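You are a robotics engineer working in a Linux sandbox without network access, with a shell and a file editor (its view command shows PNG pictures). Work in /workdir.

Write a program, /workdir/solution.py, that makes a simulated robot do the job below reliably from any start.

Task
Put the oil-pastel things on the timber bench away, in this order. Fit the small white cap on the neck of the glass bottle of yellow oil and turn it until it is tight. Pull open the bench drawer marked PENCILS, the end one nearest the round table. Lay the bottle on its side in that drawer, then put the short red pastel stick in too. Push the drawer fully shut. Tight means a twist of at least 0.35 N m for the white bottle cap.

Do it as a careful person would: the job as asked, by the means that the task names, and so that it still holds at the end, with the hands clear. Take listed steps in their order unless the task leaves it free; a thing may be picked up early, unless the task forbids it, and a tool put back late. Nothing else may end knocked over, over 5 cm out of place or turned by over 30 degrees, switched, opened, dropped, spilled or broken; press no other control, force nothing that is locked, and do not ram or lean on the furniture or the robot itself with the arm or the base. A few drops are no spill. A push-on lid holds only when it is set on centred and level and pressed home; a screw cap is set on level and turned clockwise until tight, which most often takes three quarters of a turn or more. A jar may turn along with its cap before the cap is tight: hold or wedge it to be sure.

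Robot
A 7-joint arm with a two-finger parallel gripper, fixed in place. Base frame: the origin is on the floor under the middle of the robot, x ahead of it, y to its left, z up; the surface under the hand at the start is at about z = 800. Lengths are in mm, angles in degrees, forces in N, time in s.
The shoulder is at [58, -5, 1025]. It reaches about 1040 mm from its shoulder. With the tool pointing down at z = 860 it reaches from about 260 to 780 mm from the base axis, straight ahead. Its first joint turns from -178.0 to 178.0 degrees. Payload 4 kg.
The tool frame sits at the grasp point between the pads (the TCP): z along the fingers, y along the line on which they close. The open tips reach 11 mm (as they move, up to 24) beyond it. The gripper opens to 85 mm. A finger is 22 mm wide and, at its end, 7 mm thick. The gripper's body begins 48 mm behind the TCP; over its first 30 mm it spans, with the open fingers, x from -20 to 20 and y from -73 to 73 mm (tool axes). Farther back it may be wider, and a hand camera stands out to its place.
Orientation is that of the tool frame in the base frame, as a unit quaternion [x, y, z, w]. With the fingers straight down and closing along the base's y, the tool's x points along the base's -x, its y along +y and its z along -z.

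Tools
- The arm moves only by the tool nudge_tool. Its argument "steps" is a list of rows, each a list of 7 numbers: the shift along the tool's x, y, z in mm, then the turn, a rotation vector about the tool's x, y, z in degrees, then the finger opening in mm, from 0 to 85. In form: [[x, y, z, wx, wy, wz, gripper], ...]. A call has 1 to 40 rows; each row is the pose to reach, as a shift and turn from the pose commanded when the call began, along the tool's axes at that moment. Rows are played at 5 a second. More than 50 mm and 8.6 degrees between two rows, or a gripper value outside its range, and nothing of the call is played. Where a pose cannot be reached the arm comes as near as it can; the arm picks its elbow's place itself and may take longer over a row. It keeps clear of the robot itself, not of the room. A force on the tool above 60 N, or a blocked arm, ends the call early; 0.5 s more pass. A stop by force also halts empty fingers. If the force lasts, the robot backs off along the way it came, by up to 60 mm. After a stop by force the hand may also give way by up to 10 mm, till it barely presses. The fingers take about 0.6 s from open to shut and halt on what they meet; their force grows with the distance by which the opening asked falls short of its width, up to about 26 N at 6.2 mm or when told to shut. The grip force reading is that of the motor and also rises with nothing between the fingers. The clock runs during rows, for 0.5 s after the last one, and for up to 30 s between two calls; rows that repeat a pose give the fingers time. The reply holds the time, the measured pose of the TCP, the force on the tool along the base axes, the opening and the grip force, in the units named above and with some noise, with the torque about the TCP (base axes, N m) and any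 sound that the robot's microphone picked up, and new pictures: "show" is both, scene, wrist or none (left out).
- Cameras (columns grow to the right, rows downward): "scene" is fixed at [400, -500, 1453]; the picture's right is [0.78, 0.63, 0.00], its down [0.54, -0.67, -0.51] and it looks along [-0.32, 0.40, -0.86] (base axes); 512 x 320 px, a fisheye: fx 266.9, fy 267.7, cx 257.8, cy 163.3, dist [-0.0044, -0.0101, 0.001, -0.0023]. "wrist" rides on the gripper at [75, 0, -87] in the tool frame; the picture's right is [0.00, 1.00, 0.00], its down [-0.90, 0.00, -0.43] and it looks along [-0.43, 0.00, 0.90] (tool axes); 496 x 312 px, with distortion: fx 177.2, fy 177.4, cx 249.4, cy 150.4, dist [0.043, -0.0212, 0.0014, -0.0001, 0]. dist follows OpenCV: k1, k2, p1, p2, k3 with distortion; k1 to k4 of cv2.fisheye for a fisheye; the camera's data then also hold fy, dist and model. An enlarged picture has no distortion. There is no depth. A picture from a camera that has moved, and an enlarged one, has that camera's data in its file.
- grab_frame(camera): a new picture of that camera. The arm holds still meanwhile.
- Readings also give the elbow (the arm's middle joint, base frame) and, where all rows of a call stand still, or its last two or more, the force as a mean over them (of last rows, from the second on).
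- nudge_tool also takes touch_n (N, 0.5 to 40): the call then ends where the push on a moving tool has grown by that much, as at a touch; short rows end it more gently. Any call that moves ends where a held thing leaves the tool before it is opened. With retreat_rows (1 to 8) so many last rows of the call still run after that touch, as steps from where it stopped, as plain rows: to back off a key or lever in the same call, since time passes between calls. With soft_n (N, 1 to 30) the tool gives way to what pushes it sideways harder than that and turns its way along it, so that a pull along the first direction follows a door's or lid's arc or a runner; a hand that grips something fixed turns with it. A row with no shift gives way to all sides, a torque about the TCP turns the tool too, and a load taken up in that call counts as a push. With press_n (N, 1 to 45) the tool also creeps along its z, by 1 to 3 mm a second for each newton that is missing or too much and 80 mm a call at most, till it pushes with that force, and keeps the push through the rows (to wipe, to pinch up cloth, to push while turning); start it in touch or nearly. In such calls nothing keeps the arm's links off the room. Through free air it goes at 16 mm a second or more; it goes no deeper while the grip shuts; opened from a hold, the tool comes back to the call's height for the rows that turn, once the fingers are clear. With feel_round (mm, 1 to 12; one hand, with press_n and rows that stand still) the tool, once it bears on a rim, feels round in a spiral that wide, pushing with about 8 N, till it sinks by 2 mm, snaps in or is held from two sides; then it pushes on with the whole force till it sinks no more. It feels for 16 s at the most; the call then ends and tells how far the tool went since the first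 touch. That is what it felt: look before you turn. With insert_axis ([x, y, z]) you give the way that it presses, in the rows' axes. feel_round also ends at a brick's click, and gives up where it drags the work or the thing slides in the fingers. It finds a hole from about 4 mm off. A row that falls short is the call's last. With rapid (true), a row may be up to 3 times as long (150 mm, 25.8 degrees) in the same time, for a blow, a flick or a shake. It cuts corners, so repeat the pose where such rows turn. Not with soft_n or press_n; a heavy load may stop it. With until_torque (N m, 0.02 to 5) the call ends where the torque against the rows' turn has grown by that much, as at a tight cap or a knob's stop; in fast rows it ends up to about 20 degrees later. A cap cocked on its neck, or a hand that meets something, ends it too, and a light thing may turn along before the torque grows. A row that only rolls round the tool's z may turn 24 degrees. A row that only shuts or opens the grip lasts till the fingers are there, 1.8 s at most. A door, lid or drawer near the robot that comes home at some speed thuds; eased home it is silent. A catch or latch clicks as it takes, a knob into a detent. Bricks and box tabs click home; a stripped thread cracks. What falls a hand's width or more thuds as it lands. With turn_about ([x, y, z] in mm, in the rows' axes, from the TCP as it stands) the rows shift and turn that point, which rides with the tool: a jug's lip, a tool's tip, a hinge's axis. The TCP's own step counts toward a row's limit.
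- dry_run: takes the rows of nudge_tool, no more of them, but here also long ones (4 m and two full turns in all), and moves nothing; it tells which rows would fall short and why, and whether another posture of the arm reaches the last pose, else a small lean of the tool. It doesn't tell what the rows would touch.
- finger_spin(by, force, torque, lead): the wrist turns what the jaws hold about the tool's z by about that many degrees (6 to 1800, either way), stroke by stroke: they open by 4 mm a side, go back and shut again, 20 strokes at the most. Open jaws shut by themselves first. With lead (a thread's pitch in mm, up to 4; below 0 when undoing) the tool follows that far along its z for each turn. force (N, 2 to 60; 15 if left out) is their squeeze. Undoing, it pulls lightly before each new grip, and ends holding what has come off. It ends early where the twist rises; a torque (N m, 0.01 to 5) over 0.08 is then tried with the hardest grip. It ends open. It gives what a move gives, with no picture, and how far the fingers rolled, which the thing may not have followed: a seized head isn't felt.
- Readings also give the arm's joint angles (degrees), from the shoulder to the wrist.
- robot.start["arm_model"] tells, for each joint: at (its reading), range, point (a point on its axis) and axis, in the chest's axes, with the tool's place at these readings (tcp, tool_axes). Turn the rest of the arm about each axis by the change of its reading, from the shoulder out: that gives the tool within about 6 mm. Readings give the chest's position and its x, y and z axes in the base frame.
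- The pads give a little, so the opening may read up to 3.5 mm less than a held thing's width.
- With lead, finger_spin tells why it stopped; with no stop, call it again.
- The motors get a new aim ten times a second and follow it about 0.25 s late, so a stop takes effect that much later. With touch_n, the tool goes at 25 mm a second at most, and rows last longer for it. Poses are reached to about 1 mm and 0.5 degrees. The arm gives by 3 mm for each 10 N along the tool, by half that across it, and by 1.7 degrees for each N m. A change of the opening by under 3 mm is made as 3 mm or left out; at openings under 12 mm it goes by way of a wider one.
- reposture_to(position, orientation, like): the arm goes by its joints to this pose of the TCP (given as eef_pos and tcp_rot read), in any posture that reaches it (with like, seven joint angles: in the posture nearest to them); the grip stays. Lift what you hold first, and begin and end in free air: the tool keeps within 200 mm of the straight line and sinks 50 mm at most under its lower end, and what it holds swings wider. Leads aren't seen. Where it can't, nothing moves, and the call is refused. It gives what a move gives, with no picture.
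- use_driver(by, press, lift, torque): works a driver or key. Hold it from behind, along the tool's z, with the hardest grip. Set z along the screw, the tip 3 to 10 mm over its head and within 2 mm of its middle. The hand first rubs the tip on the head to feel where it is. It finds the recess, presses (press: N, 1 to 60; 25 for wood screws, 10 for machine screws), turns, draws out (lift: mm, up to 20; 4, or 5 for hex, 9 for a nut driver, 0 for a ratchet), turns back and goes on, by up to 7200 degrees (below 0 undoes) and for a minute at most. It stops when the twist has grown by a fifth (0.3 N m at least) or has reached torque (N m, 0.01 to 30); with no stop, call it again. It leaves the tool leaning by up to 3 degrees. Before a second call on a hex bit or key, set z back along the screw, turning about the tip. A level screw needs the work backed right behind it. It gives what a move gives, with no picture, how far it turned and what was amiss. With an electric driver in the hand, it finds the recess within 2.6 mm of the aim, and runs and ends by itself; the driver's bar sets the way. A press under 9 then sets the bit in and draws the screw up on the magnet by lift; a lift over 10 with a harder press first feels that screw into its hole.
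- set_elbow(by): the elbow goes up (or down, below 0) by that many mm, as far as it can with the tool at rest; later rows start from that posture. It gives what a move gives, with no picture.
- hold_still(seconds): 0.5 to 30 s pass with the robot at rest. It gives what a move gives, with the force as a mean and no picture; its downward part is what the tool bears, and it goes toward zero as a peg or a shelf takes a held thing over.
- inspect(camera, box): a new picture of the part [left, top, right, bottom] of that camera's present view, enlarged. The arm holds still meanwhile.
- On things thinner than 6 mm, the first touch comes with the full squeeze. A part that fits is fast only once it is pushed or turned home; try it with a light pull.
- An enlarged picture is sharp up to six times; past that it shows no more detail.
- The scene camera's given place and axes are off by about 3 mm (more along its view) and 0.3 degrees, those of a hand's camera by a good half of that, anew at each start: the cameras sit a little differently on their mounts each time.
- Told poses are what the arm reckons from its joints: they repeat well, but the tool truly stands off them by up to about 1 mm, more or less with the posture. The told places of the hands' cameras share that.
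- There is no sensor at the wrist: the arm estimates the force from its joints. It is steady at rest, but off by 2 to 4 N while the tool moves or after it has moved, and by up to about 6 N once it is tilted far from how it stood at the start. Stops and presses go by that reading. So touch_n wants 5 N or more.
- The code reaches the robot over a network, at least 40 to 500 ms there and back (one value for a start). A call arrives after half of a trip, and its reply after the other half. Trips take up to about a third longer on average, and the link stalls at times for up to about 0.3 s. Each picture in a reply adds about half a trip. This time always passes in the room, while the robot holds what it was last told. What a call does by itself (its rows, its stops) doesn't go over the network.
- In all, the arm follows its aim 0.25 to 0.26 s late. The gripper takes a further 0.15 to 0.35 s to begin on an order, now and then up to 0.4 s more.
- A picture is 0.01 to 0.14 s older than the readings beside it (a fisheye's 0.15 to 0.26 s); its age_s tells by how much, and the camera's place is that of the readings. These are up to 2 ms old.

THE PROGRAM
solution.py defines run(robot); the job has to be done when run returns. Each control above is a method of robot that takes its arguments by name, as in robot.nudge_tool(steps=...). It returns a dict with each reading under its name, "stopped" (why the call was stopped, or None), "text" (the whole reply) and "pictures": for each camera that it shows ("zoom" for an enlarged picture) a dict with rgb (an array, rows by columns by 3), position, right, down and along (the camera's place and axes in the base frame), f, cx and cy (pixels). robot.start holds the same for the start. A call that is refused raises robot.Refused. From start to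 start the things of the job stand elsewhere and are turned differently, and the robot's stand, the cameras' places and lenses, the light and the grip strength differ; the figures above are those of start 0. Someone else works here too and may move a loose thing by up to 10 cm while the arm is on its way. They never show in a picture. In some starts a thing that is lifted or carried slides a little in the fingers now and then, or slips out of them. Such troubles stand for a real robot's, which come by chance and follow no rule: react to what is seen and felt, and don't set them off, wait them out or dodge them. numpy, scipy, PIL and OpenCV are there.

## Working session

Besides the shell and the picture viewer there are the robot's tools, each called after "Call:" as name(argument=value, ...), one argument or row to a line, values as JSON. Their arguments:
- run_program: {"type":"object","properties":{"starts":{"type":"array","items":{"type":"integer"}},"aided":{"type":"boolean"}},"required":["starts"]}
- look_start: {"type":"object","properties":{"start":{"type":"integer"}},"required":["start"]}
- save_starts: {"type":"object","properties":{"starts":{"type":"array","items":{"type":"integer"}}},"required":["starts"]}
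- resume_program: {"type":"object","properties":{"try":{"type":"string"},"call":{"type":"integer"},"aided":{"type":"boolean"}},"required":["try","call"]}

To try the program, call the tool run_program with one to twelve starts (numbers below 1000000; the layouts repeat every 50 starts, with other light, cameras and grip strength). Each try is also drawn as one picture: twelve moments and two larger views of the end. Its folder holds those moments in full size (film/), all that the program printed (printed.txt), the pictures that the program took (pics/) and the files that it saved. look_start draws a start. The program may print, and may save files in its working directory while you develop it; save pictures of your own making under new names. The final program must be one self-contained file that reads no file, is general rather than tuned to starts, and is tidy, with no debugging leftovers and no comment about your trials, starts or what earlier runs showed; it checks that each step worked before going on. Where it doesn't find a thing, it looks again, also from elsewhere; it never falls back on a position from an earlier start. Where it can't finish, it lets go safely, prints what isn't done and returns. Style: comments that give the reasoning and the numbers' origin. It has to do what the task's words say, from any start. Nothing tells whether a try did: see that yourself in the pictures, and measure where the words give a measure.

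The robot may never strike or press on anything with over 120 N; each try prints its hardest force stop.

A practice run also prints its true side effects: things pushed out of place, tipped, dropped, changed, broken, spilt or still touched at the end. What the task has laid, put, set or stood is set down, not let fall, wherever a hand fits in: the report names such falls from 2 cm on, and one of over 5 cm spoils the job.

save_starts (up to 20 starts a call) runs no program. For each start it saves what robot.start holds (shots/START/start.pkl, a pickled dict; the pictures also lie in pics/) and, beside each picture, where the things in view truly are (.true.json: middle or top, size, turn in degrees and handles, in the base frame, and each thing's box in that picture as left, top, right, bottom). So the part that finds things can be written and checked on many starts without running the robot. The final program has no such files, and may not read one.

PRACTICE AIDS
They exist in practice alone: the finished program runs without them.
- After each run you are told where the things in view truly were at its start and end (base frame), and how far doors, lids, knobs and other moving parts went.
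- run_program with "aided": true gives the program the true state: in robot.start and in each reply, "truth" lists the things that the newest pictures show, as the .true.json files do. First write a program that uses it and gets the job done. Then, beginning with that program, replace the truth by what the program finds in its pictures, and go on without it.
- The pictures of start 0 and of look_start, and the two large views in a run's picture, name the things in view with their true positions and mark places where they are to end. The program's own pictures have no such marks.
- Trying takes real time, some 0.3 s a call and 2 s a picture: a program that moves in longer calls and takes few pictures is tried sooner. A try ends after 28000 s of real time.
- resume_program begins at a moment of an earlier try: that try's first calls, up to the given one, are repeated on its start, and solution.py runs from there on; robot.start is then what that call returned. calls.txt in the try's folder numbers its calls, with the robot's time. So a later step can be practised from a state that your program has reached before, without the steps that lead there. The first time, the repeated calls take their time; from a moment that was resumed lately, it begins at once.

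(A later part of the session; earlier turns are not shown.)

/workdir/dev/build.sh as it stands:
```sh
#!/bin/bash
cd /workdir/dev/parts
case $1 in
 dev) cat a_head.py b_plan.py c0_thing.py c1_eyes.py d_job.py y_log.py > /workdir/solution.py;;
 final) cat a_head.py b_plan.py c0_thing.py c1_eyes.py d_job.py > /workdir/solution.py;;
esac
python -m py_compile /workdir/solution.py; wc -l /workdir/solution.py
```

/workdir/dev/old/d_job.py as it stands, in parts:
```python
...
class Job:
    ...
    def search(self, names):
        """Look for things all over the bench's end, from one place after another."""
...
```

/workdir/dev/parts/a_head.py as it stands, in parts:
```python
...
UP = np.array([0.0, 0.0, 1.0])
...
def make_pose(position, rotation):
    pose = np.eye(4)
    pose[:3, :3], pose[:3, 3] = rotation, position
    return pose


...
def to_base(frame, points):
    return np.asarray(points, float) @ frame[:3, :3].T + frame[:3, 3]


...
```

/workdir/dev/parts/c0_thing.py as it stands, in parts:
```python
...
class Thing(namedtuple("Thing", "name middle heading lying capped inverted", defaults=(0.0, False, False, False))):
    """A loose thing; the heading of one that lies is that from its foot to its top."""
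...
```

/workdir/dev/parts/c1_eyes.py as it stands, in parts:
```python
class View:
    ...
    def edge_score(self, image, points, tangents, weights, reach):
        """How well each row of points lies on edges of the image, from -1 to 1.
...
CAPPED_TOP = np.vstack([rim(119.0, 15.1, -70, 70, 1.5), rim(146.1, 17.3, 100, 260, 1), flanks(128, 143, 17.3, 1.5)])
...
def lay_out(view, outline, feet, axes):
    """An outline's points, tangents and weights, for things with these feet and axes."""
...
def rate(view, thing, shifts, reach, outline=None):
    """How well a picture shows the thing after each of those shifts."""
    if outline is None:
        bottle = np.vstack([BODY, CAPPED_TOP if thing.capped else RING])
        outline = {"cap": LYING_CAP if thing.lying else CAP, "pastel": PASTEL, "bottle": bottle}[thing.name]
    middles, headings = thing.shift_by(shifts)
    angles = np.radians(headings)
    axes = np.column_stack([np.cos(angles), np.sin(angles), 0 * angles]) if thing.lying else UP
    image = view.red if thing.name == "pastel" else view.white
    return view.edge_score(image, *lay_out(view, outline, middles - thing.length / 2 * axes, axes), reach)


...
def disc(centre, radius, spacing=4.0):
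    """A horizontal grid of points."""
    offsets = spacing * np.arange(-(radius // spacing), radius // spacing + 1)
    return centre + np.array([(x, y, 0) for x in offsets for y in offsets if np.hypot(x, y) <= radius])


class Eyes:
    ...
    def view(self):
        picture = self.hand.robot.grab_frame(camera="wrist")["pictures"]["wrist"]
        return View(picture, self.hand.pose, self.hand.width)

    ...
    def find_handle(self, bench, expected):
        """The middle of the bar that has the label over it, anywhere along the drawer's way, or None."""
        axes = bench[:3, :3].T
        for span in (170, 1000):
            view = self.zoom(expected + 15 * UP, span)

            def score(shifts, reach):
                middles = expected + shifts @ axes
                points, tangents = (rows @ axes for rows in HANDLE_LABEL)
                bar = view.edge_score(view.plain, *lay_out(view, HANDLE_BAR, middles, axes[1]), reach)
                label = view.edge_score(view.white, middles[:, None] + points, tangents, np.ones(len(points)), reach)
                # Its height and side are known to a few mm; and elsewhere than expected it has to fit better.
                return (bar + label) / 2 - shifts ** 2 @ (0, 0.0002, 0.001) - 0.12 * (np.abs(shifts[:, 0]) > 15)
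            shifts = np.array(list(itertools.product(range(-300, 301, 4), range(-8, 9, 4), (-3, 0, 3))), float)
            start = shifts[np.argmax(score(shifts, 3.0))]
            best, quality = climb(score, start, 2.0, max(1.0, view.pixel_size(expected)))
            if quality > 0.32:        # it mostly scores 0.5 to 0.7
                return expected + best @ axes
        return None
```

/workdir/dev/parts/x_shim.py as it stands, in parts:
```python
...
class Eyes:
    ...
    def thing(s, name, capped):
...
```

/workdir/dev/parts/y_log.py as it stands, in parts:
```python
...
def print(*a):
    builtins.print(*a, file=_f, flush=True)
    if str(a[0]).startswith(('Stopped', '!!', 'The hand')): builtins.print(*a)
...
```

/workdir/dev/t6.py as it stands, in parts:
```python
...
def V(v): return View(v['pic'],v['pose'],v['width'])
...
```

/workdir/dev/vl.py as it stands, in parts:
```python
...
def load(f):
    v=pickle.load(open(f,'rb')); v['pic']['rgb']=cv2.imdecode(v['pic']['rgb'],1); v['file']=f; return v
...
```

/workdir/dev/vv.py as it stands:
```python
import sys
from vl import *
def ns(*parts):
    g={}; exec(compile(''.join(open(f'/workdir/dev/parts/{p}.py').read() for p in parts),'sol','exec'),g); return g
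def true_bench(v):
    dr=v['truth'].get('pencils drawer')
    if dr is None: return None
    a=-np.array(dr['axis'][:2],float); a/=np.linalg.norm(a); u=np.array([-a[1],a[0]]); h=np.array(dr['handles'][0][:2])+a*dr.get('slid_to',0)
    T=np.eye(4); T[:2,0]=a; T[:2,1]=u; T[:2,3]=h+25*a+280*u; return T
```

```bash
cd /workdir/dev/parts; python - <<'E'
s=open('c1_eyes.py').read()
old='''    image = view.red if thing.name == "pastel" else view.white
    return view.edge_score(image, *lay_out(view, outline, middles - thing.length / 2 * axes, axes), reach)
'''
new='''    laid_out = lay_out(view, outline, middles - thing.length / 2 * axes, axes)
    scores = view.edge_score(view.red if thing.name == "pastel" else view.white, *laid_out, reach)
    if thing.name == "bottle" and thing.capped:       # its cap may be in shade before sunlit wood
        scores = np.maximum(scores, view.edge_score(3 * view.plain, *laid_out, reach))
    return scores
'''
assert old in s
open('c1_eyes.py','w').write(s.replace(old,new))
E
cd ..; ./build.sh dev; cat parts/y_log.py
```

```text
1756 /workdir/solution.py


# ================= DEV: logging
import sys, builtins, pickle, traceback
_f = open('log.txt', 'w')
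def print(*a):
    builtins.print(*a, file=_f, flush=True)
    if str(a[0]).startswith(('Stopped', '!!', 'The hand')): builtins.print(*a)
JOB = [None]; TRUTH = {}; NPIC = [0]
NAMES = {"bottle": "linseed oil bottle", "cap": "white bottle cap", "pastel": "dark red pastel"}
class Log:
    def __init__(s, r): s.r = r; s.start = r.start; s.Refused = r.Refused; s.n = 0; s.d0 = 0
    def __getattr__(s, name):
        def call(**kw):
            st = []; f = sys._getframe(1)
            while f and f.f_code.co_name not in ('repeat', 'run', '_run'): st.append(f.f_code.co_name); f = f.f_back
            try: o = getattr(s.r, name)(**kw)
            except s.Refused as e: print('REFUSED', name, e); raise
            s.n += 1
            where = '<'.join(x for x in st if x not in ('play', 'move', '<genexpr>', 'logged'))
            if 'eef_pos' in o:
                extra = [p for p in o['text'].split('\n') if p.split(':')[0] not in ('time', 'eef_pos', 'tcp_rot', 'force', 'moment', 'grip_width', 'grasp_force', 'joint angles', 'elbow', 'chest position', 'chest axes', "joints allow a turn about the tool's z of", 'truth')]
                print(s.n, f"t{o['time']:.0f}", where, 'p', o['eef_pos'], 'F', o['force'], 'M', o['moment'], 'w', o['grip_width'], o['grasp_force'], 'j', [round(j) for j in o['joint angles']], '|'.join(extra)[:400])
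                if o['stopped'] and 'touch_n' not in kw: print('!! stop', s.n, where, o['stopped'])
            else:
                TRUTH.update({k['name']: k for k in o.get('truth') or []})
                j = JOB[0]; pic = dict(*o['pictures'].values()); pic['rgb'] = cv2.imencode('.jpg', pic['rgb'], [cv2.IMWRITE_JPEG_QUALITY, 97])[1]
                pickle.dump(dict(pic=pic, truth=dict(TRUTH), pose=j.hand.pose, width=j.hand.width, pulled=j.pulled, capped=j.capped, bench=j.bench, things={k: tuple(t) for k, t in j.things.items()}),
                            open(f'v{s.n:03d}_{[x for x in st if x != "logged"][1]}.pkl', 'wb'))
                print(s.n, 'PIC', where)
            return o
        return call
def _wrap(owner, name, show):
    inner = owner[name] if isinstance(owner, dict) else getattr(owner, name)
    def logged(*a, **k):
        r = inner(*a, **k); show(r, *a); return r
    if isinstance(owner, dict): owner[name] = logged
    else: setattr(owner, name, logged)
def _err(t):
    k = TRUTH.get(NAMES[t.name]); return '' if k is None else f"err {(t.middle - k['centre'])[:2]} tilt {k.get('tilt')}"
_wrap(Eyes, 'close_look', lambda r, s, t: print('  LOOK', t.name, r[0].middle, round(float(r[0].heading)), 'lying' * r[0].lying + 'INVERTED' * bool(r[0].inverted), f'score {r[1]:.2f} change {t.change_to(r[0]):.1f}', _err(r[0])))
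_wrap(Eyes, 'find_again', lambda r, s, t: (r is None or t.change_to(r) > 15) and print('!! again', t.name, t.middle, None if r is None else r.middle))
_wrap(Eyes, 'cap_and_neck', lambda r, s, c, b: print('  CAPNECK', r, 'from', c.middle, b.middle, [TRUTH.get(NAMES[n], {}).get('centre') for n in ('cap', 'bottle')]))
_wrap(Eyes, 'find_handle', lambda r, s, b, e: print('  HANDLE' if r is not None else '!! no handle', None if r is None else (r - e) @ b[:3, :3], JOB[0].pulled))
_wrap(globals(), 'fit_bench', lambda r, v, b: print('  BENCH', r[0][:2, 3], round(heading_of(r[0][:3, 0]), 1), round(r[1], 2)))
_wrap(Job, 'tighten_cap', lambda r, s: print('  TORQUE' if r >= TIGHT else '!! torque', round(r, 2)))
_wrap(Eyes, 'sag', lambda r, s, t, g: print('  SAG' if abs(r) < 7 else '!! sag', r, t.middle))
_wrap(Job, 'let_go', lambda r, s: print('!! let go', s.hand.robot.n))
_wrap(Job, 'pick', lambda r, s, n, c, w: r is None and print('!! pick failed', n, s.hand.robot.n))
_wrap(Job, 'set_cap_on', lambda r, s, h: r or print('!! cap not on', s.hand.robot.n))
_Job = Job
class Job(_Job):
    def __init__(s, r): JOB[0] = s; _Job.__init__(s, r)
_run = run
def run(robot):
    np.set_printoptions(precision=1, suppress=True)
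    _run(Log(robot))
```

```bash
cd /workdir/dev; cat t6.py | head -30; cat vl.py; grep -n -B4 -A1 'SAG' ../runs/046_start263/log.txt | cut -c1-220
```

```text
from vv import *
g=ns('a_head','b_plan','c0_thing','c1_eyes'); globals().update({k:v for k,v in g.items() if not k.startswith('__')})
def V(v): return View(v['pic'],v['pose'],v['width'])
def draw(w,rgb,pts,tan):
    im=cv2.resize(rgb,None,fx=2,fy=2,interpolation=cv2.INTER_CUBIC)
    a=w.project(pts)*2+0.5; b=w.project(pts+1.0*unit(np.cross(tan,pts-w.position)))*2+0.5
    for p,q in zip(a,b):
        cv2.circle(im,tuple(np.round(p).astype(int)),1,(255,0,0),-1); cv2.circle(im,tuple(np.round(q).astype(int)),0,(0,0,255),-1)
    return im
RUNS=[d.split('/')[-1] for d in sorted(glob.glob('/workdir/runs/015_*')+glob.glob('/workdir/runs/02[45]_*'))]
NAMES = {"bottle": "linseed oil bottle", "cap": "white bottle cap", "pastel": "dark red pastel"}
def true_thing(v,name):
    t=v['truth'].get(NAMES[name]); capped=v['capped']
    if t is None: return None
    c=np.array(t['centre'],float)
    if name=='pastel': return Thing(name,c,t['yaw']+90,True)
    if name=='bottle' and t['tilt']>60:
        k=np.array(v['truth'][NAMES['cap']]['centre'])-c; h=heading_of(k)
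        return Thing(name,c+2*level(h),h,True,capped)
    if name=='bottle': return Thing(name,at_height(c,800+(147 if capped else 143)/2),capped=capped)
    return Thing(name,c)
import pickle,glob,cv2,numpy as np
def load(f):
    v=pickle.load(open(f,'rb')); v['pic']['rgb']=cv2.imdecode(v['pic']['rgb'],1); v['file']=f; return v
def files(tag,runs='0[12][0-9]_*'):
    return sorted(glob.glob(f'/workdir/runs/{runs}/v*_{tag}.pkl'))
def mont(ims,cols,out,scale=1,labels=None):
    ims=[cv2.resize(i,None,fx=scale,fy=scale,interpolation=cv2.INTER_AREA if scale<1 else cv2.INTER_CUBIC) if scale!=1 else i for i in ims]
    h=max(i.shape[0] for i in ims); w=max(i.shape[1] for i in ims); rows=-(-len(ims)//cols)
    M=np.zeros((rows*h,cols*w,3),np.uint8)
    for k,i in enumerate(ims):
        if i.ndim==2: i=np.dstack([i]*3)
        y,x=k//cols*h,k%cols*w; M[y:y+i.shape[0],x:x+i.shape[1]]=i
        if labels: cv2.putText(M,str(labels[k]),(x+2,y+12),0,0.42,(0,255,255),1)
    cv2.imwrite(out,M[...,::-1])
def lab(f): p=f.split('/'); return p[-2].split('start')[1]+':'+p[-1][1:4]
149-130 t254 go<settle<pick<lay_bottle p [688.6, -96.9, 862.5] F [-3.1, -4.5, -3.9] M [0.57, -0.68, 0.16] w 85.3 0.1 j [-30, 65, 13, 82, 90, -86, -34] 
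150-131 t256 grip<pick<lay_bottle p [688.6, -97.0, 862.6] F [-1.8, -4.8, -3.8] M [0.57, -0.6, 0.39] w 56.1 27.0 j [-30, 65, 13, 82, 90, -86, -34] mean force: [-2.05, -4.82, -3.91]
151-132 t257 go<lay_bottle p [688.0, -97.0, 895.7] F [-2.7, -4.9, -10.2] M [0.86, -0.86, 0.17] w 56.1 26.1 j [-30, 61, 13, 83, 91, -86, -37] 
152-133 PIC view<sag<lay_bottle
153:  SAG -0.0 [689.3 -94.9 874. ]
154-134 t259 go<lay_bottle p [653.8, -201.2, 896.5] F [-0.7, -1.3, -6.2] M [0.34, -0.31, 0.08] w 56.1 26.6 j [-22, 52, 32, 72, 113, -80, -59] 
155-135 t261 go<lay_bottle p [611.1, -310.4, 895.7] F [-1.9, 0.1, -4.5] M [0.14, -0.17, -0.09] w 56.1 26.6 j [-17, 55, 46, 58, 132, -82, -73] 
156-136 t263 go<lay_bottle p [568.2, -421.6, 896.6] F [1.8, -0.2, -4.3] M [0.12, 0.26, -0.07] w 56.1 26.6 j [-20, 63, 55, 44, 142, -87, -78] 
157-137 t266 go<lay_bottle p [526.2, -530.7, 895.7] F [0.7, -0.2, -3.4] M [0.09, -0.01, -0.15] w 56.1 25.9 j [-34, 71, 57, 20, 142, -96, -82] 
158-138 PIC view<sag<lay_bottle
159:  SAG -0.0 [689.3 -94.9 874. ]
160-139 t274 feel<lay_bottle p [525.4, -530.9, 705.4] F [-0.2, 0.0, -2.3] M [0.11, -0.11, -0.04] w 56.1 26.7 j [-30, 82, 54, 34, 139, -75, -80] 
```

```bash
cd /workdir/dev; cat > t57.py <<'E'
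from t6 import *
import re
res=[]
for d in sorted(glob.glob('/workdir/runs/03[5-9]_*')+glob.glob('/workdir/runs/04*')):
    if not glob.glob(d+'/log.txt'): continue
    L=open(d+'/log.txt').read().split('\n'); grip=None; rot=None
    for i,l in enumerate(L):
        if ' grip<pick<lay_bottle' in l:
            grip=np.array(re.search(r'p \[(.*?)\]',l)[1].split(','),float); rot=None
        m=re.match(r'(?:  SAG|!! sag) (\S+) \[(.*?)\]',l)
        if m:
            n=int(L[i-1].split()[0]); v=load(glob.glob(f'{d}/v{n:03d}_*')[0])
            if rot is None: rot=v['pose'][:3,:3]
            gripped=make_pose(grip,rot); bottle=Thing('bottle',np.array(m[2].split(),float),capped=True)
            view=V(v); back=gripped@np.linalg.inv(v['pose'])
            view.position, view.axes = to_base(back, view.position), back[:3, :3] @ view.axes
            shifts = np.vstack([disc(-drop * UP, 4.5, 1.5) for drop in range(-4, 45, 2)])
            s=rate(view,bottle,shifts,1.5,CAPPED_TOP); new=-shifts[np.argmax(s),2]
            res.append((float(m[1]),new,s.max()))
            if abs(new-float(m[1]))>2.5: print(d,n,m[1],new,s.max())
R=np.array(res); print(len(R), np.sort(R[:,2])[:8].round(2), np.unique(R[:,1],return_counts=True))
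E
python t57.py
```

```text
/workdir/runs/045_start251 126 2.0 -4.0 0.6083351648412646
213 [0.16 0.35 0.58 0.61 0.61 0.61 0.64 0.65] (array([-4., -2., -0.,  2.,  8., 26., 28., 30., 32., 34., 40.]), array([  2,  80, 117,   6,   1,   2,   1,   1,   1,   1,   1]))
```

Call:
run_program(
  starts=[275],
  aided=true,
)

```text
start 275: the program ran to its end; ended at 490 s after 228 calls; force stops 0; side effects: none; picture: runs/049_start275/film.png
truly, at the start (base frame, mm): linseed oil bottle middle [646.0, -792.0, 871.0], turned -171.0 degrees; pencils drawer middle [399.0, -728.0, 670.0], slid to 0.0 (shut 0.0, open 340.0); dark red pastel middle [142.0, -886.0, 806.0], turned -150.0 degrees
truly, at the end (base frame, mm): pencils drawer middle [399.0, -728.0, 670.0], slid to 0.0 (shut 0.0, open 340.0)
truly, parts that move: pencils drawer slides from 0 (shut) to 340 (open) mm: 0 at the start, 0 to 296.2 on the way, 0 at the end; rags drawer slides from 0 (shut) to 340 (open) mm: 0 at the start, 0 to 0 on the way, 0 at the end; stamps drawer slides from 0 (shut) to 340 (open) mm: 0 at the start, 0 to 0 on the way, 0 at the end
!! no handle None 0.0
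!! no handle None 0.0
!! no handle None 0.0
!! no handle None 296.41916267340076
!! again bottle [ 122.  -526.2  667. ] [ 134.  -515.2  667. ]
!! no handle None 296.41916267340076
!! no handle None 296.41916267340076
!! no handle None 296.41916267340076
```

```bash
cd /workdir/dev; grep -n 'PIC.*handle\|no handle\|HANDLE\|BENCH' ../runs/049_start275/log.txt | cut -c1-160; python t49.py 4 '049_start275/v*_find_handle.pkl'; cat t49.py
```

```text
10:  BENCH [ 461.4 -386.4] -45.0 0.49
144:115 PIC zoom<find_handle<see_handle<take_handle<slide_drawer<open_drawer
145:116 PIC zoom<find_handle<see_handle<take_handle<slide_drawer<open_drawer
146:!! no handle None 0.0
150:120 PIC zoom<find_handle<see_handle<take_handle<slide_drawer<open_drawer
151:121 PIC zoom<find_handle<see_handle<take_handle<slide_drawer<open_drawer
152:!! no handle None 0.0
156:125 PIC zoom<find_handle<see_handle<take_handle<slide_drawer<open_drawer
157:126 PIC zoom<find_handle<see_handle<take_handle<slide_drawer<open_drawer
158:!! no handle None 0.0
166:134 PIC zoom<find_handle<see_handle<slide_drawer<open_drawer
167:135 PIC zoom<find_handle<see_handle<slide_drawer<open_drawer
168:!! no handle None 296.41916267340076
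256:206 PIC zoom<find_handle<see_handle<take_handle<slide_drawer<shut_drawer
257:207 PIC zoom<find_handle<see_handle<take_handle<slide_drawer<shut_drawer
258:!! no handle None 296.41916267340076
263:212 PIC zoom<find_handle<see_handle<take_handle<slide_drawer<shut_drawer
264:213 PIC zoom<find_handle<see_handle<take_handle<slide_drawer<shut_drawer
265:!! no handle None 296.41916267340076
270:218 PIC zoom<find_handle<see_handle<take_handle<slide_drawer<shut_drawer
271:219 PIC zoom<find_handle<see_handle<take_handle<slide_drawer<shut_drawer
272:!! no handle None 296.41916267340076
280:227 PIC zoom<find_handle<see_handle<slide_drawer<shut_drawer
281:  HANDLE [ 2.  -0.5 -3. ] 0.14142135623734475
from t6 import *
import sys
ims=[];labs=[]
for f in sys.argv[2:]:
  for ff in sorted(glob.glob('/workdir/runs/'+f)):
    v=load(ff); ims.append(v['pic']['rgb']); labs.append(ff[14:-4])
mont(ims,int(sys.argv[1]),'/workdir/view/m.png',1,labs)
```

View /workdir/view/m.png

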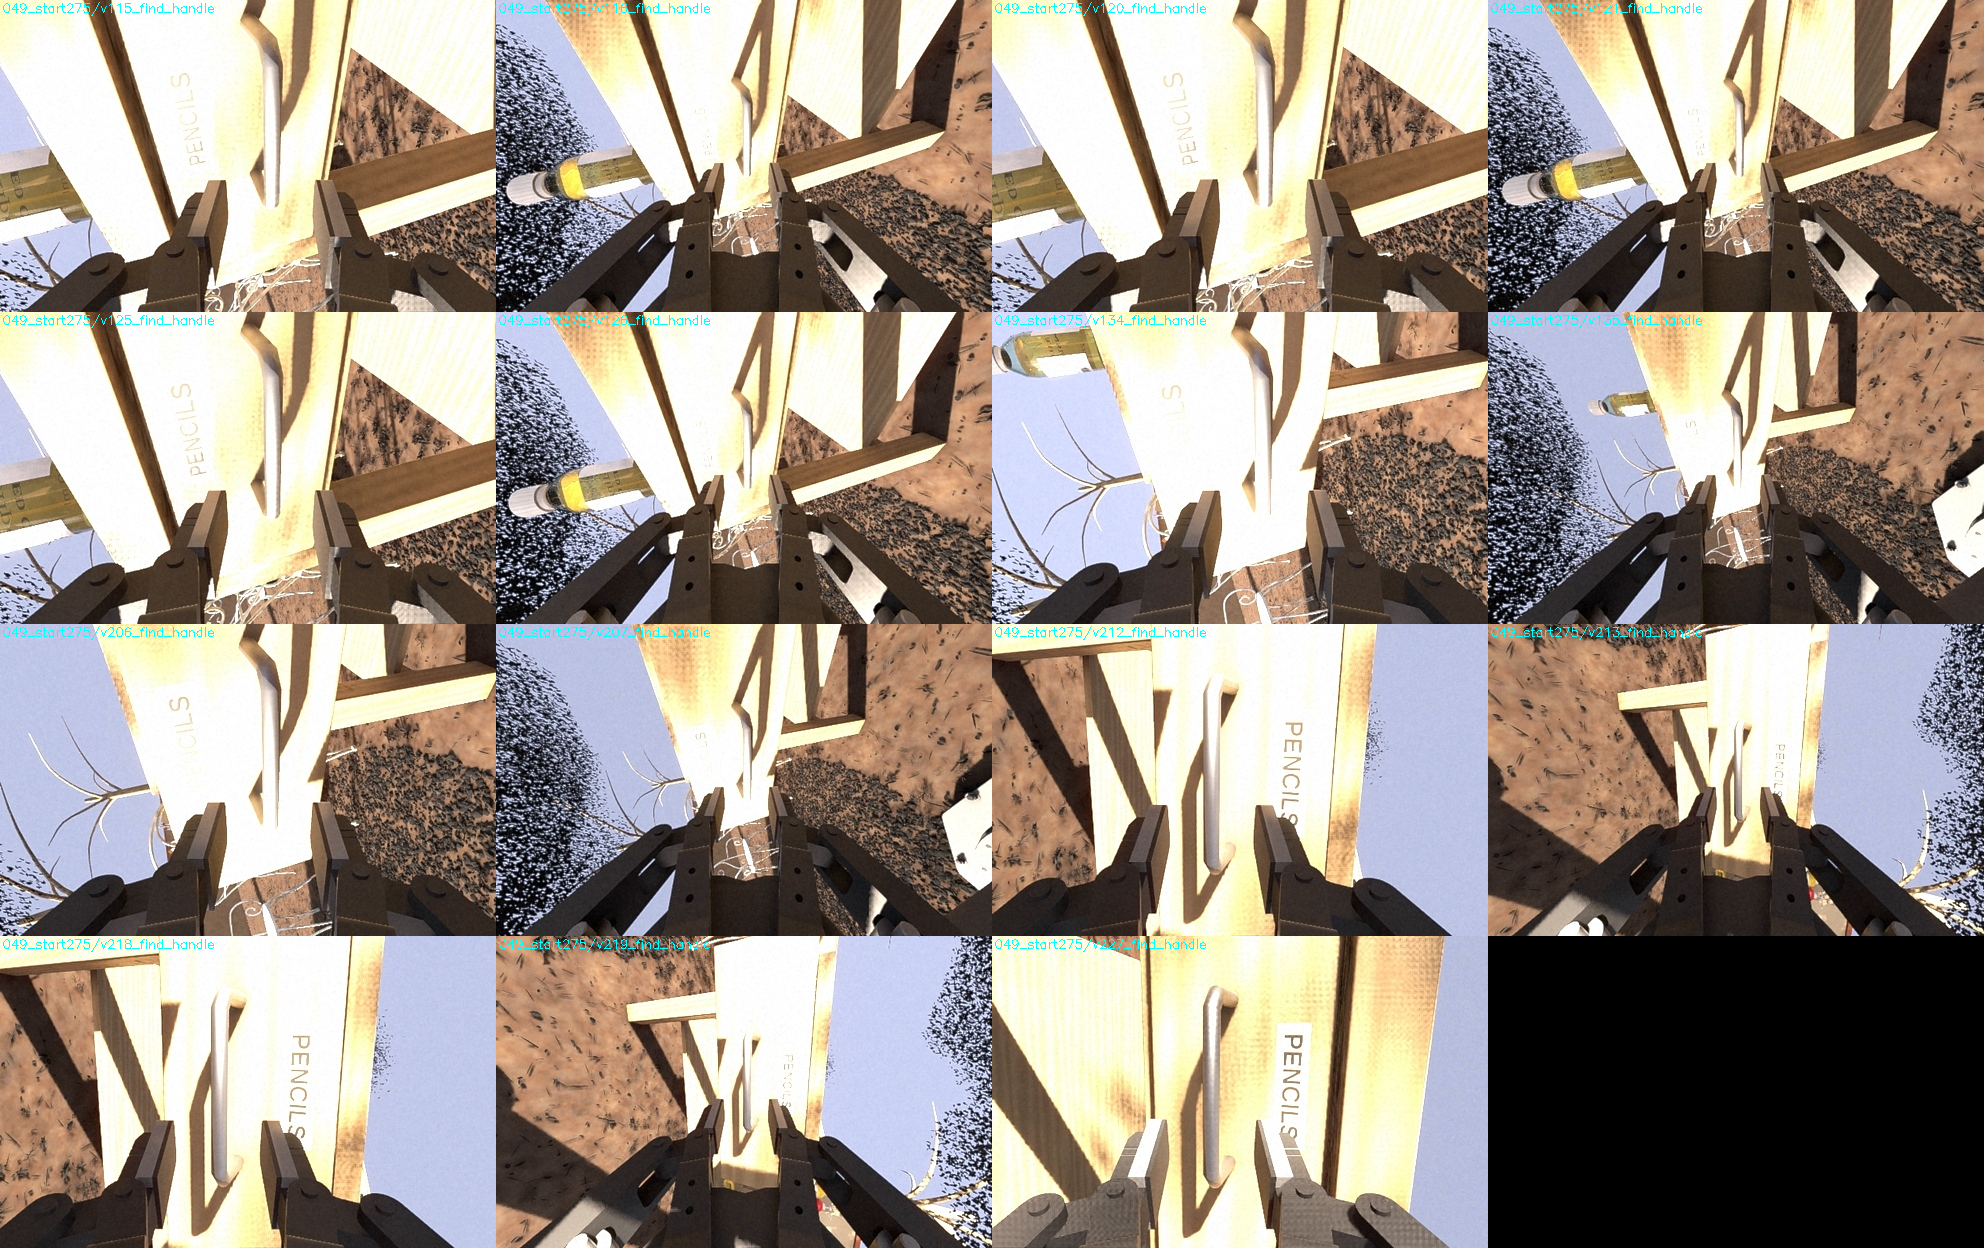

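```bash
cd /workdir/dev/parts; python - <<'E'
s=open('c1_eyes.py').read()
old='''        for span in (170, 1000):
'''
new='''        for span in (170, 90, 1000):      # the narrowest is exposed for the front alone, should the sun be on that
'''
assert old in s
open('c1_eyes.py','w').write(s.replace(old,new))
E
cd ..; ./build.sh dev
```

```text
1756 /workdir/solution.py
```

Call:
run_program(
  starts=[275,216,289],
  aided=true,
)

```text
start 275: the program ran to its end; ended at 439 s after 209 calls; force stops 0; side effects: none; picture: runs/050_start275/film.png
truly, at the start (base frame, mm): linseed oil bottle middle [646.0, -792.0, 871.0], turned -171.0 degrees; pencils drawer middle [399.0, -728.0, 670.0], slid to 0.0 (shut 0.0, open 340.0); dark red pastel middle [142.0, -886.0, 806.0], turned -150.0 degrees
truly, at the end (base frame, mm): pencils drawer middle [399.0, -728.0, 670.0], slid to -0.0 (shut 0.0, open 340.0)
truly, parts that move: pencils drawer slides from 0 (shut) to 340 (open) mm: 0 at the start, 0 to 295.7 on the way, -0 at the end; rags drawer slides from 0 (shut) to 340 (open) mm: 0 at the start, 0 to 0 on the way, 0 at the end; stamps drawer slides from 0 (shut) to 340 (open) mm: 0 at the start, 0 to 0 on the way, 0 at the end
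!! no handle None 295.14637046726494
!! again bottle [ 124.7 -528.9  667. ] [ 134.7 -514.9  667. ]

start 216: the program ran to its end; ended at 331 s after 191 calls; force stops 0; side effects: none; picture: runs/050_start216/film.png
truly, at the start (base frame, mm): linseed oil bottle middle [153.0, 981.0, 871.0], turned 9.0 degrees; pencils drawer middle [233.0, 697.0, 670.0], slid to 0.0 (shut 0.0, open 340.0); dark red pastel middle [202.0, 859.0, 806.0], turned -107.0 degrees; white bottle cap middle [50.0, 630.0, 811.0], turned 0.0 degrees
truly, at the end (base frame, mm): pencils drawer middle [233.0, 697.0, 670.0], slid to 0.0 (shut 0.0, open 340.0)
truly, parts that move: pencils drawer slides from 0 (shut) to 340 (open) mm: 0 at the start, 0 to 269.5 on the way, 0 at the end; rags drawer slides from 0 (shut) to 340 (open) mm: 0 at the start, 0 to 0 on the way, 0 at the end
!! no handle None 0.0
!! no handle None 0.0
!! no handle None 0.0
!! no handle None 1.3000000000000114

start 289: the program ran to its end; ended at 442 s after 243 calls; force stops 0; side effects: none; picture: runs/050_start289/film.png
truly, at the start (base frame, mm): linseed oil bottle middle [830.0, -11.0, 871.0], turned -142.0 degrees; pencils drawer middle [799.0, -237.0, 670.0], slid to 0.0 (shut 0.0, open 340.0); dark red pastel middle [721.0, -294.0, 806.0], turned 86.0 degrees
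truly, at the end (base frame, mm): pencils drawer middle [799.0, -237.0, 670.0], slid to -0.0 (shut 0.0, open 340.0)
truly, parts that move: pencils drawer slides from 0 (shut) to 340 (open) mm: 0 at the start, 0 to 292.4 on the way, -0 at the end; rags drawer slides from 0 (shut) to 340 (open) mm: 0 at the start, 0 to 0 on the way, 0 at the end
!! torque 0.29
!! again bottle [ 537.6 -447.1  667. ] [ 527.6 -434.1  667. ]
```

```bash
cd /workdir/dev; for s in 275 216 289; do echo == $s; grep 'PIC.*handle\|no handle\|HANDLE\|BENCH\|TORQUE\|torque' ../runs/050_start$s/log.txt | cut -c1-130; done; python t49.py 6 '050_start216/v*_find_handle.pkl'
```

```text
== 275
  BENCH [ 462.4 -387.5] -45.0 0.37
  TORQUE 0.5
118 PIC zoom<find_handle<see_handle<take_handle<slide_drawer<open_drawer
119 PIC zoom<find_handle<see_handle<take_handle<slide_drawer<open_drawer
  HANDLE [ 1.5 -2.   0.5] 0.0
126 PIC zoom<find_handle<see_handle<slide_drawer<open_drawer
127 PIC zoom<find_handle<see_handle<slide_drawer<open_drawer
128 PIC zoom<find_handle<see_handle<slide_drawer<open_drawer
!! no handle None 295.14637046726494
199 PIC zoom<find_handle<see_handle<take_handle<slide_drawer<shut_drawer
200 PIC zoom<find_handle<see_handle<take_handle<slide_drawer<shut_drawer
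  HANDLE [-1.  0.  1.] 295.14637046726494
208 PIC zoom<find_handle<see_handle<slide_drawer<shut_drawer
  HANDLE [-0.  -3.5  1. ] 0.7878679656440681
== 216
  BENCH [-51.5 498.5] 90.0 0.44
  TORQUE 0.44
106 PIC zoom<find_handle<see_handle<take_handle<slide_drawer<open_drawer
107 PIC zoom<find_handle<see_handle<take_handle<slide_drawer<open_drawer
108 PIC zoom<find_handle<see_handle<take_handle<slide_drawer<open_drawer
!! no handle None 0.0
113 PIC zoom<find_handle<see_handle<take_handle<slide_drawer<open_drawer
114 PIC zoom<find_handle<see_handle<take_handle<slide_drawer<open_drawer
115 PIC zoom<find_handle<see_handle<take_handle<slide_drawer<open_drawer
!! no handle None 0.0
120 PIC zoom<find_handle<see_handle<take_handle<slide_drawer<open_drawer
121 PIC zoom<find_handle<see_handle<take_handle<slide_drawer<open_drawer
122 PIC zoom<find_handle<see_handle<take_handle<slide_drawer<open_drawer
!! no handle None 0.0
129 PIC zoom<find_handle<see_handle<slide_drawer<open_drawer
  HANDLE [-2.  -3.  -0.5] 269.5
180 PIC zoom<find_handle<see_handle<take_handle<slide_drawer<shut_drawer
  HANDLE [ 0.5 -3.   0. ] 271.5
188 PIC zoom<find_handle<see_handle<slide_drawer<shut_drawer
189 PIC zoom<find_handle<see_handle<slide_drawer<shut_drawer
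190 PIC zoom<find_handle<see_handle<slide_drawer<shut_drawer
!! no handle None 1.3000000000000114
== 289
  BENCH [ 460.7 -176.4] 45.0 0.49
!! torque 0.29
  TORQUE 0.39
  TORQUE 0.55
160 PIC zoom<find_handle<see_handle<take_handle<slide_drawer<open_drawer
  HANDLE [ 2.5 -4.5  0.5] 0.0
168 PIC zoom<find_handle<see_handle<slide_drawer<open_drawer
  HANDLE [-1.5 -3.5  0.5] 292.3179433425188
232 PIC zoom<find_handle<see_handle<take_handle<slide_drawer<shut_drawer
  HANDLE [ 1.   1.5 -1.5] 293.8179433425188
240 PIC zoom<find_handle<see_handle<slide_drawer<shut_drawer
  HANDLE [-0.5  2.  -1. ] -0.1363961030677956
```

View /workdir/view/m.png

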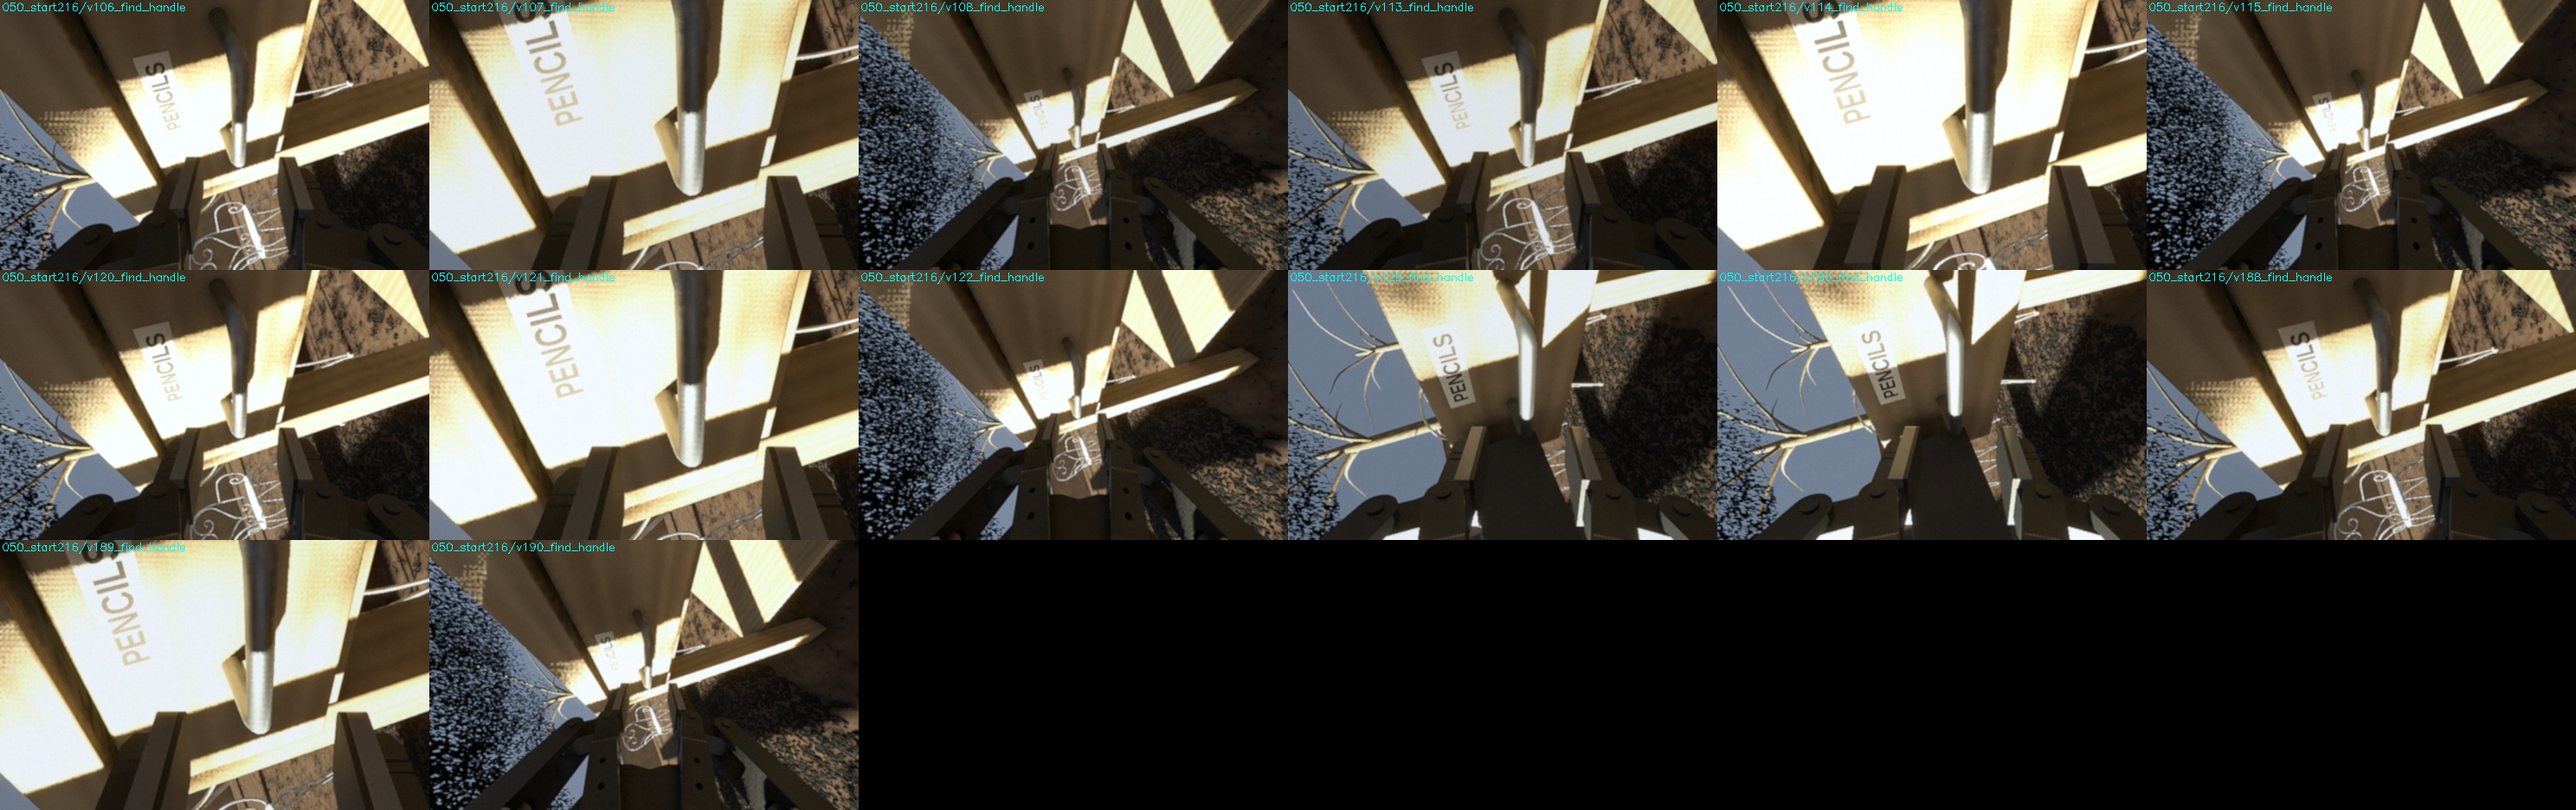

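Call:
run_program(
  starts=[276,277,278,279,280,281,300,301,302,303,304,305],
)

```text
start 276: the program ran to its end; ended at 342 s after 173 calls; force stops 0; side effects: none; picture: runs/051_start276/film.png
truly, at the start (base frame, mm): linseed oil bottle middle [716.0, -35.0, 871.0], turned -16.0 degrees; pencils drawer middle [682.0, -304.0, 670.0], slid to 0.0 (shut 0.0, open 340.0); dark red pastel middle [766.0, -361.0, 806.0], turned -139.0 degrees; white bottle cap middle [764.0, -127.0, 811.0], turned -135.0 degrees
truly, at the end (base frame, mm): pencils drawer middle [682.0, -304.0, 670.0], slid to 0.0 (shut 0.0, open 340.0)
truly, parts that move: pencils drawer slides from 0 (shut) to 340 (open) mm: 0 at the start, 0 to 299.7 on the way, 0 at the end; rags drawer slides from 0 (shut) to 340 (open) mm: 0 at the start, 0 to 0 on the way, 0 at the end

start 277: the program ran to its end; ended at 376 s after 177 calls; force stops 0; side effects: none; picture: runs/051_start277/film.png
truly, at the start (base frame, mm): linseed oil bottle middle [507.0, -675.0, 871.0], turned -134.0 degrees; pencils drawer middle [317.0, -597.0, 670.0], slid to 0.0 (shut 0.0, open 340.0); dark red pastel middle [237.0, -636.0, 806.0], turned -118.0 degrees
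truly, at the end (base frame, mm): pencils drawer middle [317.0, -597.0, 670.0], slid to 0.0 (shut 0.0, open 340.0)
truly, parts that move: pencils drawer slides from 0 (shut) to 340 (open) mm: 0 at the start, 0 to 259 on the way, 0 at the end; rags drawer slides from 0 (shut) to 340 (open) mm: 0 at the start, 0 to 0 on the way, 0 at the end; easel board turns from 0 (shut) to 65 (open) degrees: -0 at the start, -0 to -0 on the way, -0 at the end

start 278: the program ran to its end; ended at 294 s after 155 calls; force stops 0; side effects: none; picture: runs/051_start278/film.png
truly, at the start (base frame, mm): linseed oil bottle middle [296.0, -853.0, 871.0], turned -29.0 degrees; pencils drawer middle [267.0, -597.0, 670.0], slid to 0.0 (shut 0.0, open 340.0); dark red pastel middle [183.0, -496.0, 806.0], turned 38.0 degrees
truly, at the end (base frame, mm): pencils drawer middle [267.0, -597.0, 670.0], slid to -0.0 (shut 0.0, open 340.0)
truly, parts that move: pencils drawer slides from 0 (shut) to 340 (open) mm: 0 at the start, 0 to 259 on the way, -0 at the end; rags drawer slides from 0 (shut) to 340 (open) mm: 0 at the start, 0 to 0 on the way, 0 at the end; easel board turns from 0 (shut) to 65 (open) degrees: -0 at the start, -0 to -0 on the way, -0 at the end

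start 279: the program ran to its end; ended at 317 s after 173 calls; force stops 0; side effects: none; picture: runs/051_start279/film.png
truly, at the start (base frame, mm): linseed oil bottle middle [397.0, -839.0, 871.0], turned -91.0 degrees; pencils drawer middle [317.0, -647.0, 670.0], slid to 0.0 (shut 0.0, open 340.0); dark red pastel middle [244.0, -805.0, 806.0], turned -22.0 degrees
truly, at the end (base frame, mm): pencils drawer middle [317.0, -647.0, 670.0], slid to -0.0 (shut 0.0, open 340.0)
truly, parts that move: pencils drawer slides from 0 (shut) to 340 (open) mm: 0 at the start, 0 to 298.4 on the way, -0 at the end; rags drawer slides from 0 (shut) to 340 (open) mm: 0 at the start, 0 to 0 on the way, 0 at the end; easel board turns from 0 (shut) to 65 (open) degrees: -0 at the start, -0 to -0 on the way, -0 at the end

start 280: the program ran to its end; ended at 318 s after 180 calls; force stops 0; side effects: none; picture: runs/051_start280/film.png
truly, at the start (base frame, mm): linseed oil bottle middle [650.0, -387.0, 871.0], turned -28.0 degrees; pencils drawer middle [682.0, -304.0, 670.0], slid to 0.0 (shut 0.0, open 340.0); dark red pastel middle [648.0, -274.0, 806.0], turned -93.0 degrees
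truly, at the end (base frame, mm): pencils drawer middle [682.0, -304.0, 670.0], slid to -0.0 (shut 0.0, open 340.0)
truly, parts that move: pencils drawer slides from 0 (shut) to 340 (open) mm: 0 at the start, 0 to 298.3 on the way, -0 at the end; rags drawer slides from 0 (shut) to 340 (open) mm: 0 at the start, 0 to 0 on the way, 0 at the end
!! again bottle [390.  -86.9 667. ] [389.  -99.9 667. ]

start 281: the program ran to its end; ended at 414 s after 200 calls; force stops 0; side effects: none; picture: runs/051_start281/film.png
truly, at the start (base frame, mm): linseed oil bottle middle [569.0, 645.0, 871.0], turned -65.0 degrees; pencils drawer middle [733.0, 397.0, 670.0], slid to 0.0 (shut 0.0, open 340.0); dark red pastel middle [763.0, 557.0, 806.0], turned -165.0 degrees; white bottle cap middle [550.0, 330.0, 811.0], turned 0.0 degrees
truly, at the end (base frame, mm): pencils drawer middle [733.0, 397.0, 670.0], slid to 0.0 (shut 0.0, open 340.0)
truly, parts that move: pencils drawer slides from 0 (shut) to 340 (open) mm: 0 at the start, 0 to 295.9 on the way, 0 at the end; rags drawer slides from 0 (shut) to 340 (open) mm: 0 at the start, 0 to 0 on the way, 0 at the end; easel board turns from 0 (shut) to 65 (open) degrees: -0 at the start, -0 to -0 on the way, -0 at the end

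start 300: the program ran to its end; ended at 327 s after 170 calls; force stops 0; side effects: none; picture: runs/051_start300/film.png
truly, at the start (base frame, mm): linseed oil bottle middle [735.0, 289.0, 871.0], turned -102.0 degrees; pencils drawer middle [647.0, 367.0, 670.0], slid to 0.0 (shut 0.0, open 340.0); dark red pastel middle [596.0, 151.0, 806.0], turned -102.0 degrees
truly, at the end (base frame, mm): pencils drawer middle [647.0, 367.0, 670.0], slid to 0.0 (shut 0.0, open 340.0)
truly, parts that move: pencils drawer slides from 0 (shut) to 340 (open) mm: 0 at the start, 0 to 278.7 on the way, 0 at the end; rags drawer slides from 0 (shut) to 340 (open) mm: 0 at the start, 0 to 0 on the way, 0 at the end

start 301: the program ran to its end; ended at 316 s after 170 calls; force stops 0; side effects: none; picture: runs/051_start301/film.png
truly, at the start (base frame, mm): linseed oil bottle middle [665.0, -269.0, 871.0], turned -164.0 degrees; pencils drawer middle [682.0, -304.0, 670.0], slid to 0.0 (shut 0.0, open 340.0); dark red pastel middle [801.0, -351.0, 806.0], turned 90.0 degrees
truly, at the end (base frame, mm): pencils drawer middle [682.0, -304.0, 670.0], slid to 0.1 (shut 0.0, open 340.0)
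truly, parts that move: pencils drawer slides from 0 (shut) to 340 (open) mm: 0 at the start, 0 to 299 on the way, 0.1 at the end; rags drawer slides from 0 (shut) to 340 (open) mm: 0 at the start, 0 to 0 on the way, 0 at the end

start 302: the program ran to its end; ended at 461 s after 244 calls; force stops 0; side effects: none; picture: runs/051_start302/film.png
truly, at the start (base frame, mm): linseed oil bottle middle [526.0, -724.0, 871.0], turned 31.0 degrees; pencils drawer middle [317.0, -647.0, 670.0], slid to 0.0 (shut 0.0, open 340.0); dark red pastel middle [213.0, -792.0, 806.0], turned -115.0 degrees
truly, at the end (base frame, mm): pencils drawer middle [317.0, -647.0, 670.0], slid to -0.0 (shut 0.0, open 340.0)
truly, parts that move: pencils drawer slides from 0 (shut) to 340 (open) mm: 0 at the start, 0 to 299.8 on the way, -0 at the end; rags drawer slides from 0 (shut) to 340 (open) mm: 0 at the start, 0 to 0 on the way, 0 at the end; easel board turns from 0 (shut) to 65 (open) degrees: -0 at the start, -0 to -0 on the way, -0 at the end
!! torque 0.27

start 303: the program ran to its end; ended at 293 s after 152 calls; force stops 0; side effects: none; picture: runs/051_start303/film.png
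truly, at the start (base frame, mm): linseed oil bottle middle [646.0, 342.0, 871.0], turned 48.0 degrees; pencils drawer middle [799.0, 328.0, 670.0], slid to 0.0 (shut 0.0, open 340.0); dark red pastel middle [868.0, 47.0, 806.0], turned -39.0 degrees
truly, at the end (base frame, mm): pencils drawer middle [799.0, 328.0, 670.0], slid to -0.0 (shut 0.0, open 340.0)
truly, parts that move: pencils drawer slides from 0 (shut) to 340 (open) mm: 0 at the start, 0 to 296.5 on the way, -0 at the end; rags drawer slides from 0 (shut) to 340 (open) mm: 0 at the start, 0 to 0 on the way, 0 at the end

start 304: the program ran to its end; ended at 341 s after 173 calls; force stops 0; side effects: none; picture: runs/051_start304/film.png
truly, at the start (base frame, mm): linseed oil bottle middle [554.0, -647.0, 871.0], turned -47.0 degrees; pencils drawer middle [617.0, -447.0, 670.0], slid to 0.0 (shut 0.0, open 340.0); dark red pastel middle [695.0, -315.0, 806.0], turned 164.0 degrees
truly, at the end (base frame, mm): pencils drawer middle [617.0, -447.0, 670.0], slid to -0.0 (shut 0.0, open 340.0)
truly, parts that move: pencils drawer slides from 0 (shut) to 340 (open) mm: 0 at the start, 0 to 297.3 on the way, -0 at the end; rags drawer slides from 0 (shut) to 340 (open) mm: 0 at the start, 0 to 0 on the way, 0 at the end; easel board turns from 0 (shut) to 65 (open) degrees: -0 at the start, -0 to -0 on the way, -0 at the end

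start 305: the program ran to its end; ended at 405 s after 198 calls; force stops 0; side effects: none; picture: runs/051_start305/film.png
truly, at the start (base frame, mm): linseed oil bottle middle [789.0, 367.0, 871.0], turned -77.0 degrees; pencils drawer middle [747.0, 317.0, 670.0], slid to 0.0 (shut 0.0, open 340.0); dark red pastel middle [652.0, 419.0, 806.0], turned 62.0 degrees
truly, at the end (base frame, mm): pencils drawer middle [747.0, 317.0, 670.0], slid to 0.0 (shut 0.0, open 340.0)
truly, parts that move: pencils drawer slides from 0 (shut) to 340 (open) mm: 0 at the start, 0 to 300 on the way, 0 at the end; rags drawer slides from 0 (shut) to 340 (open) mm: 0 at the start, 0 to 0 on the way, 0 at the end; stamps drawer slides from 0 (shut) to 340 (open) mm: 0 at the start, 0 to 0 on the way, 0 at the end
```

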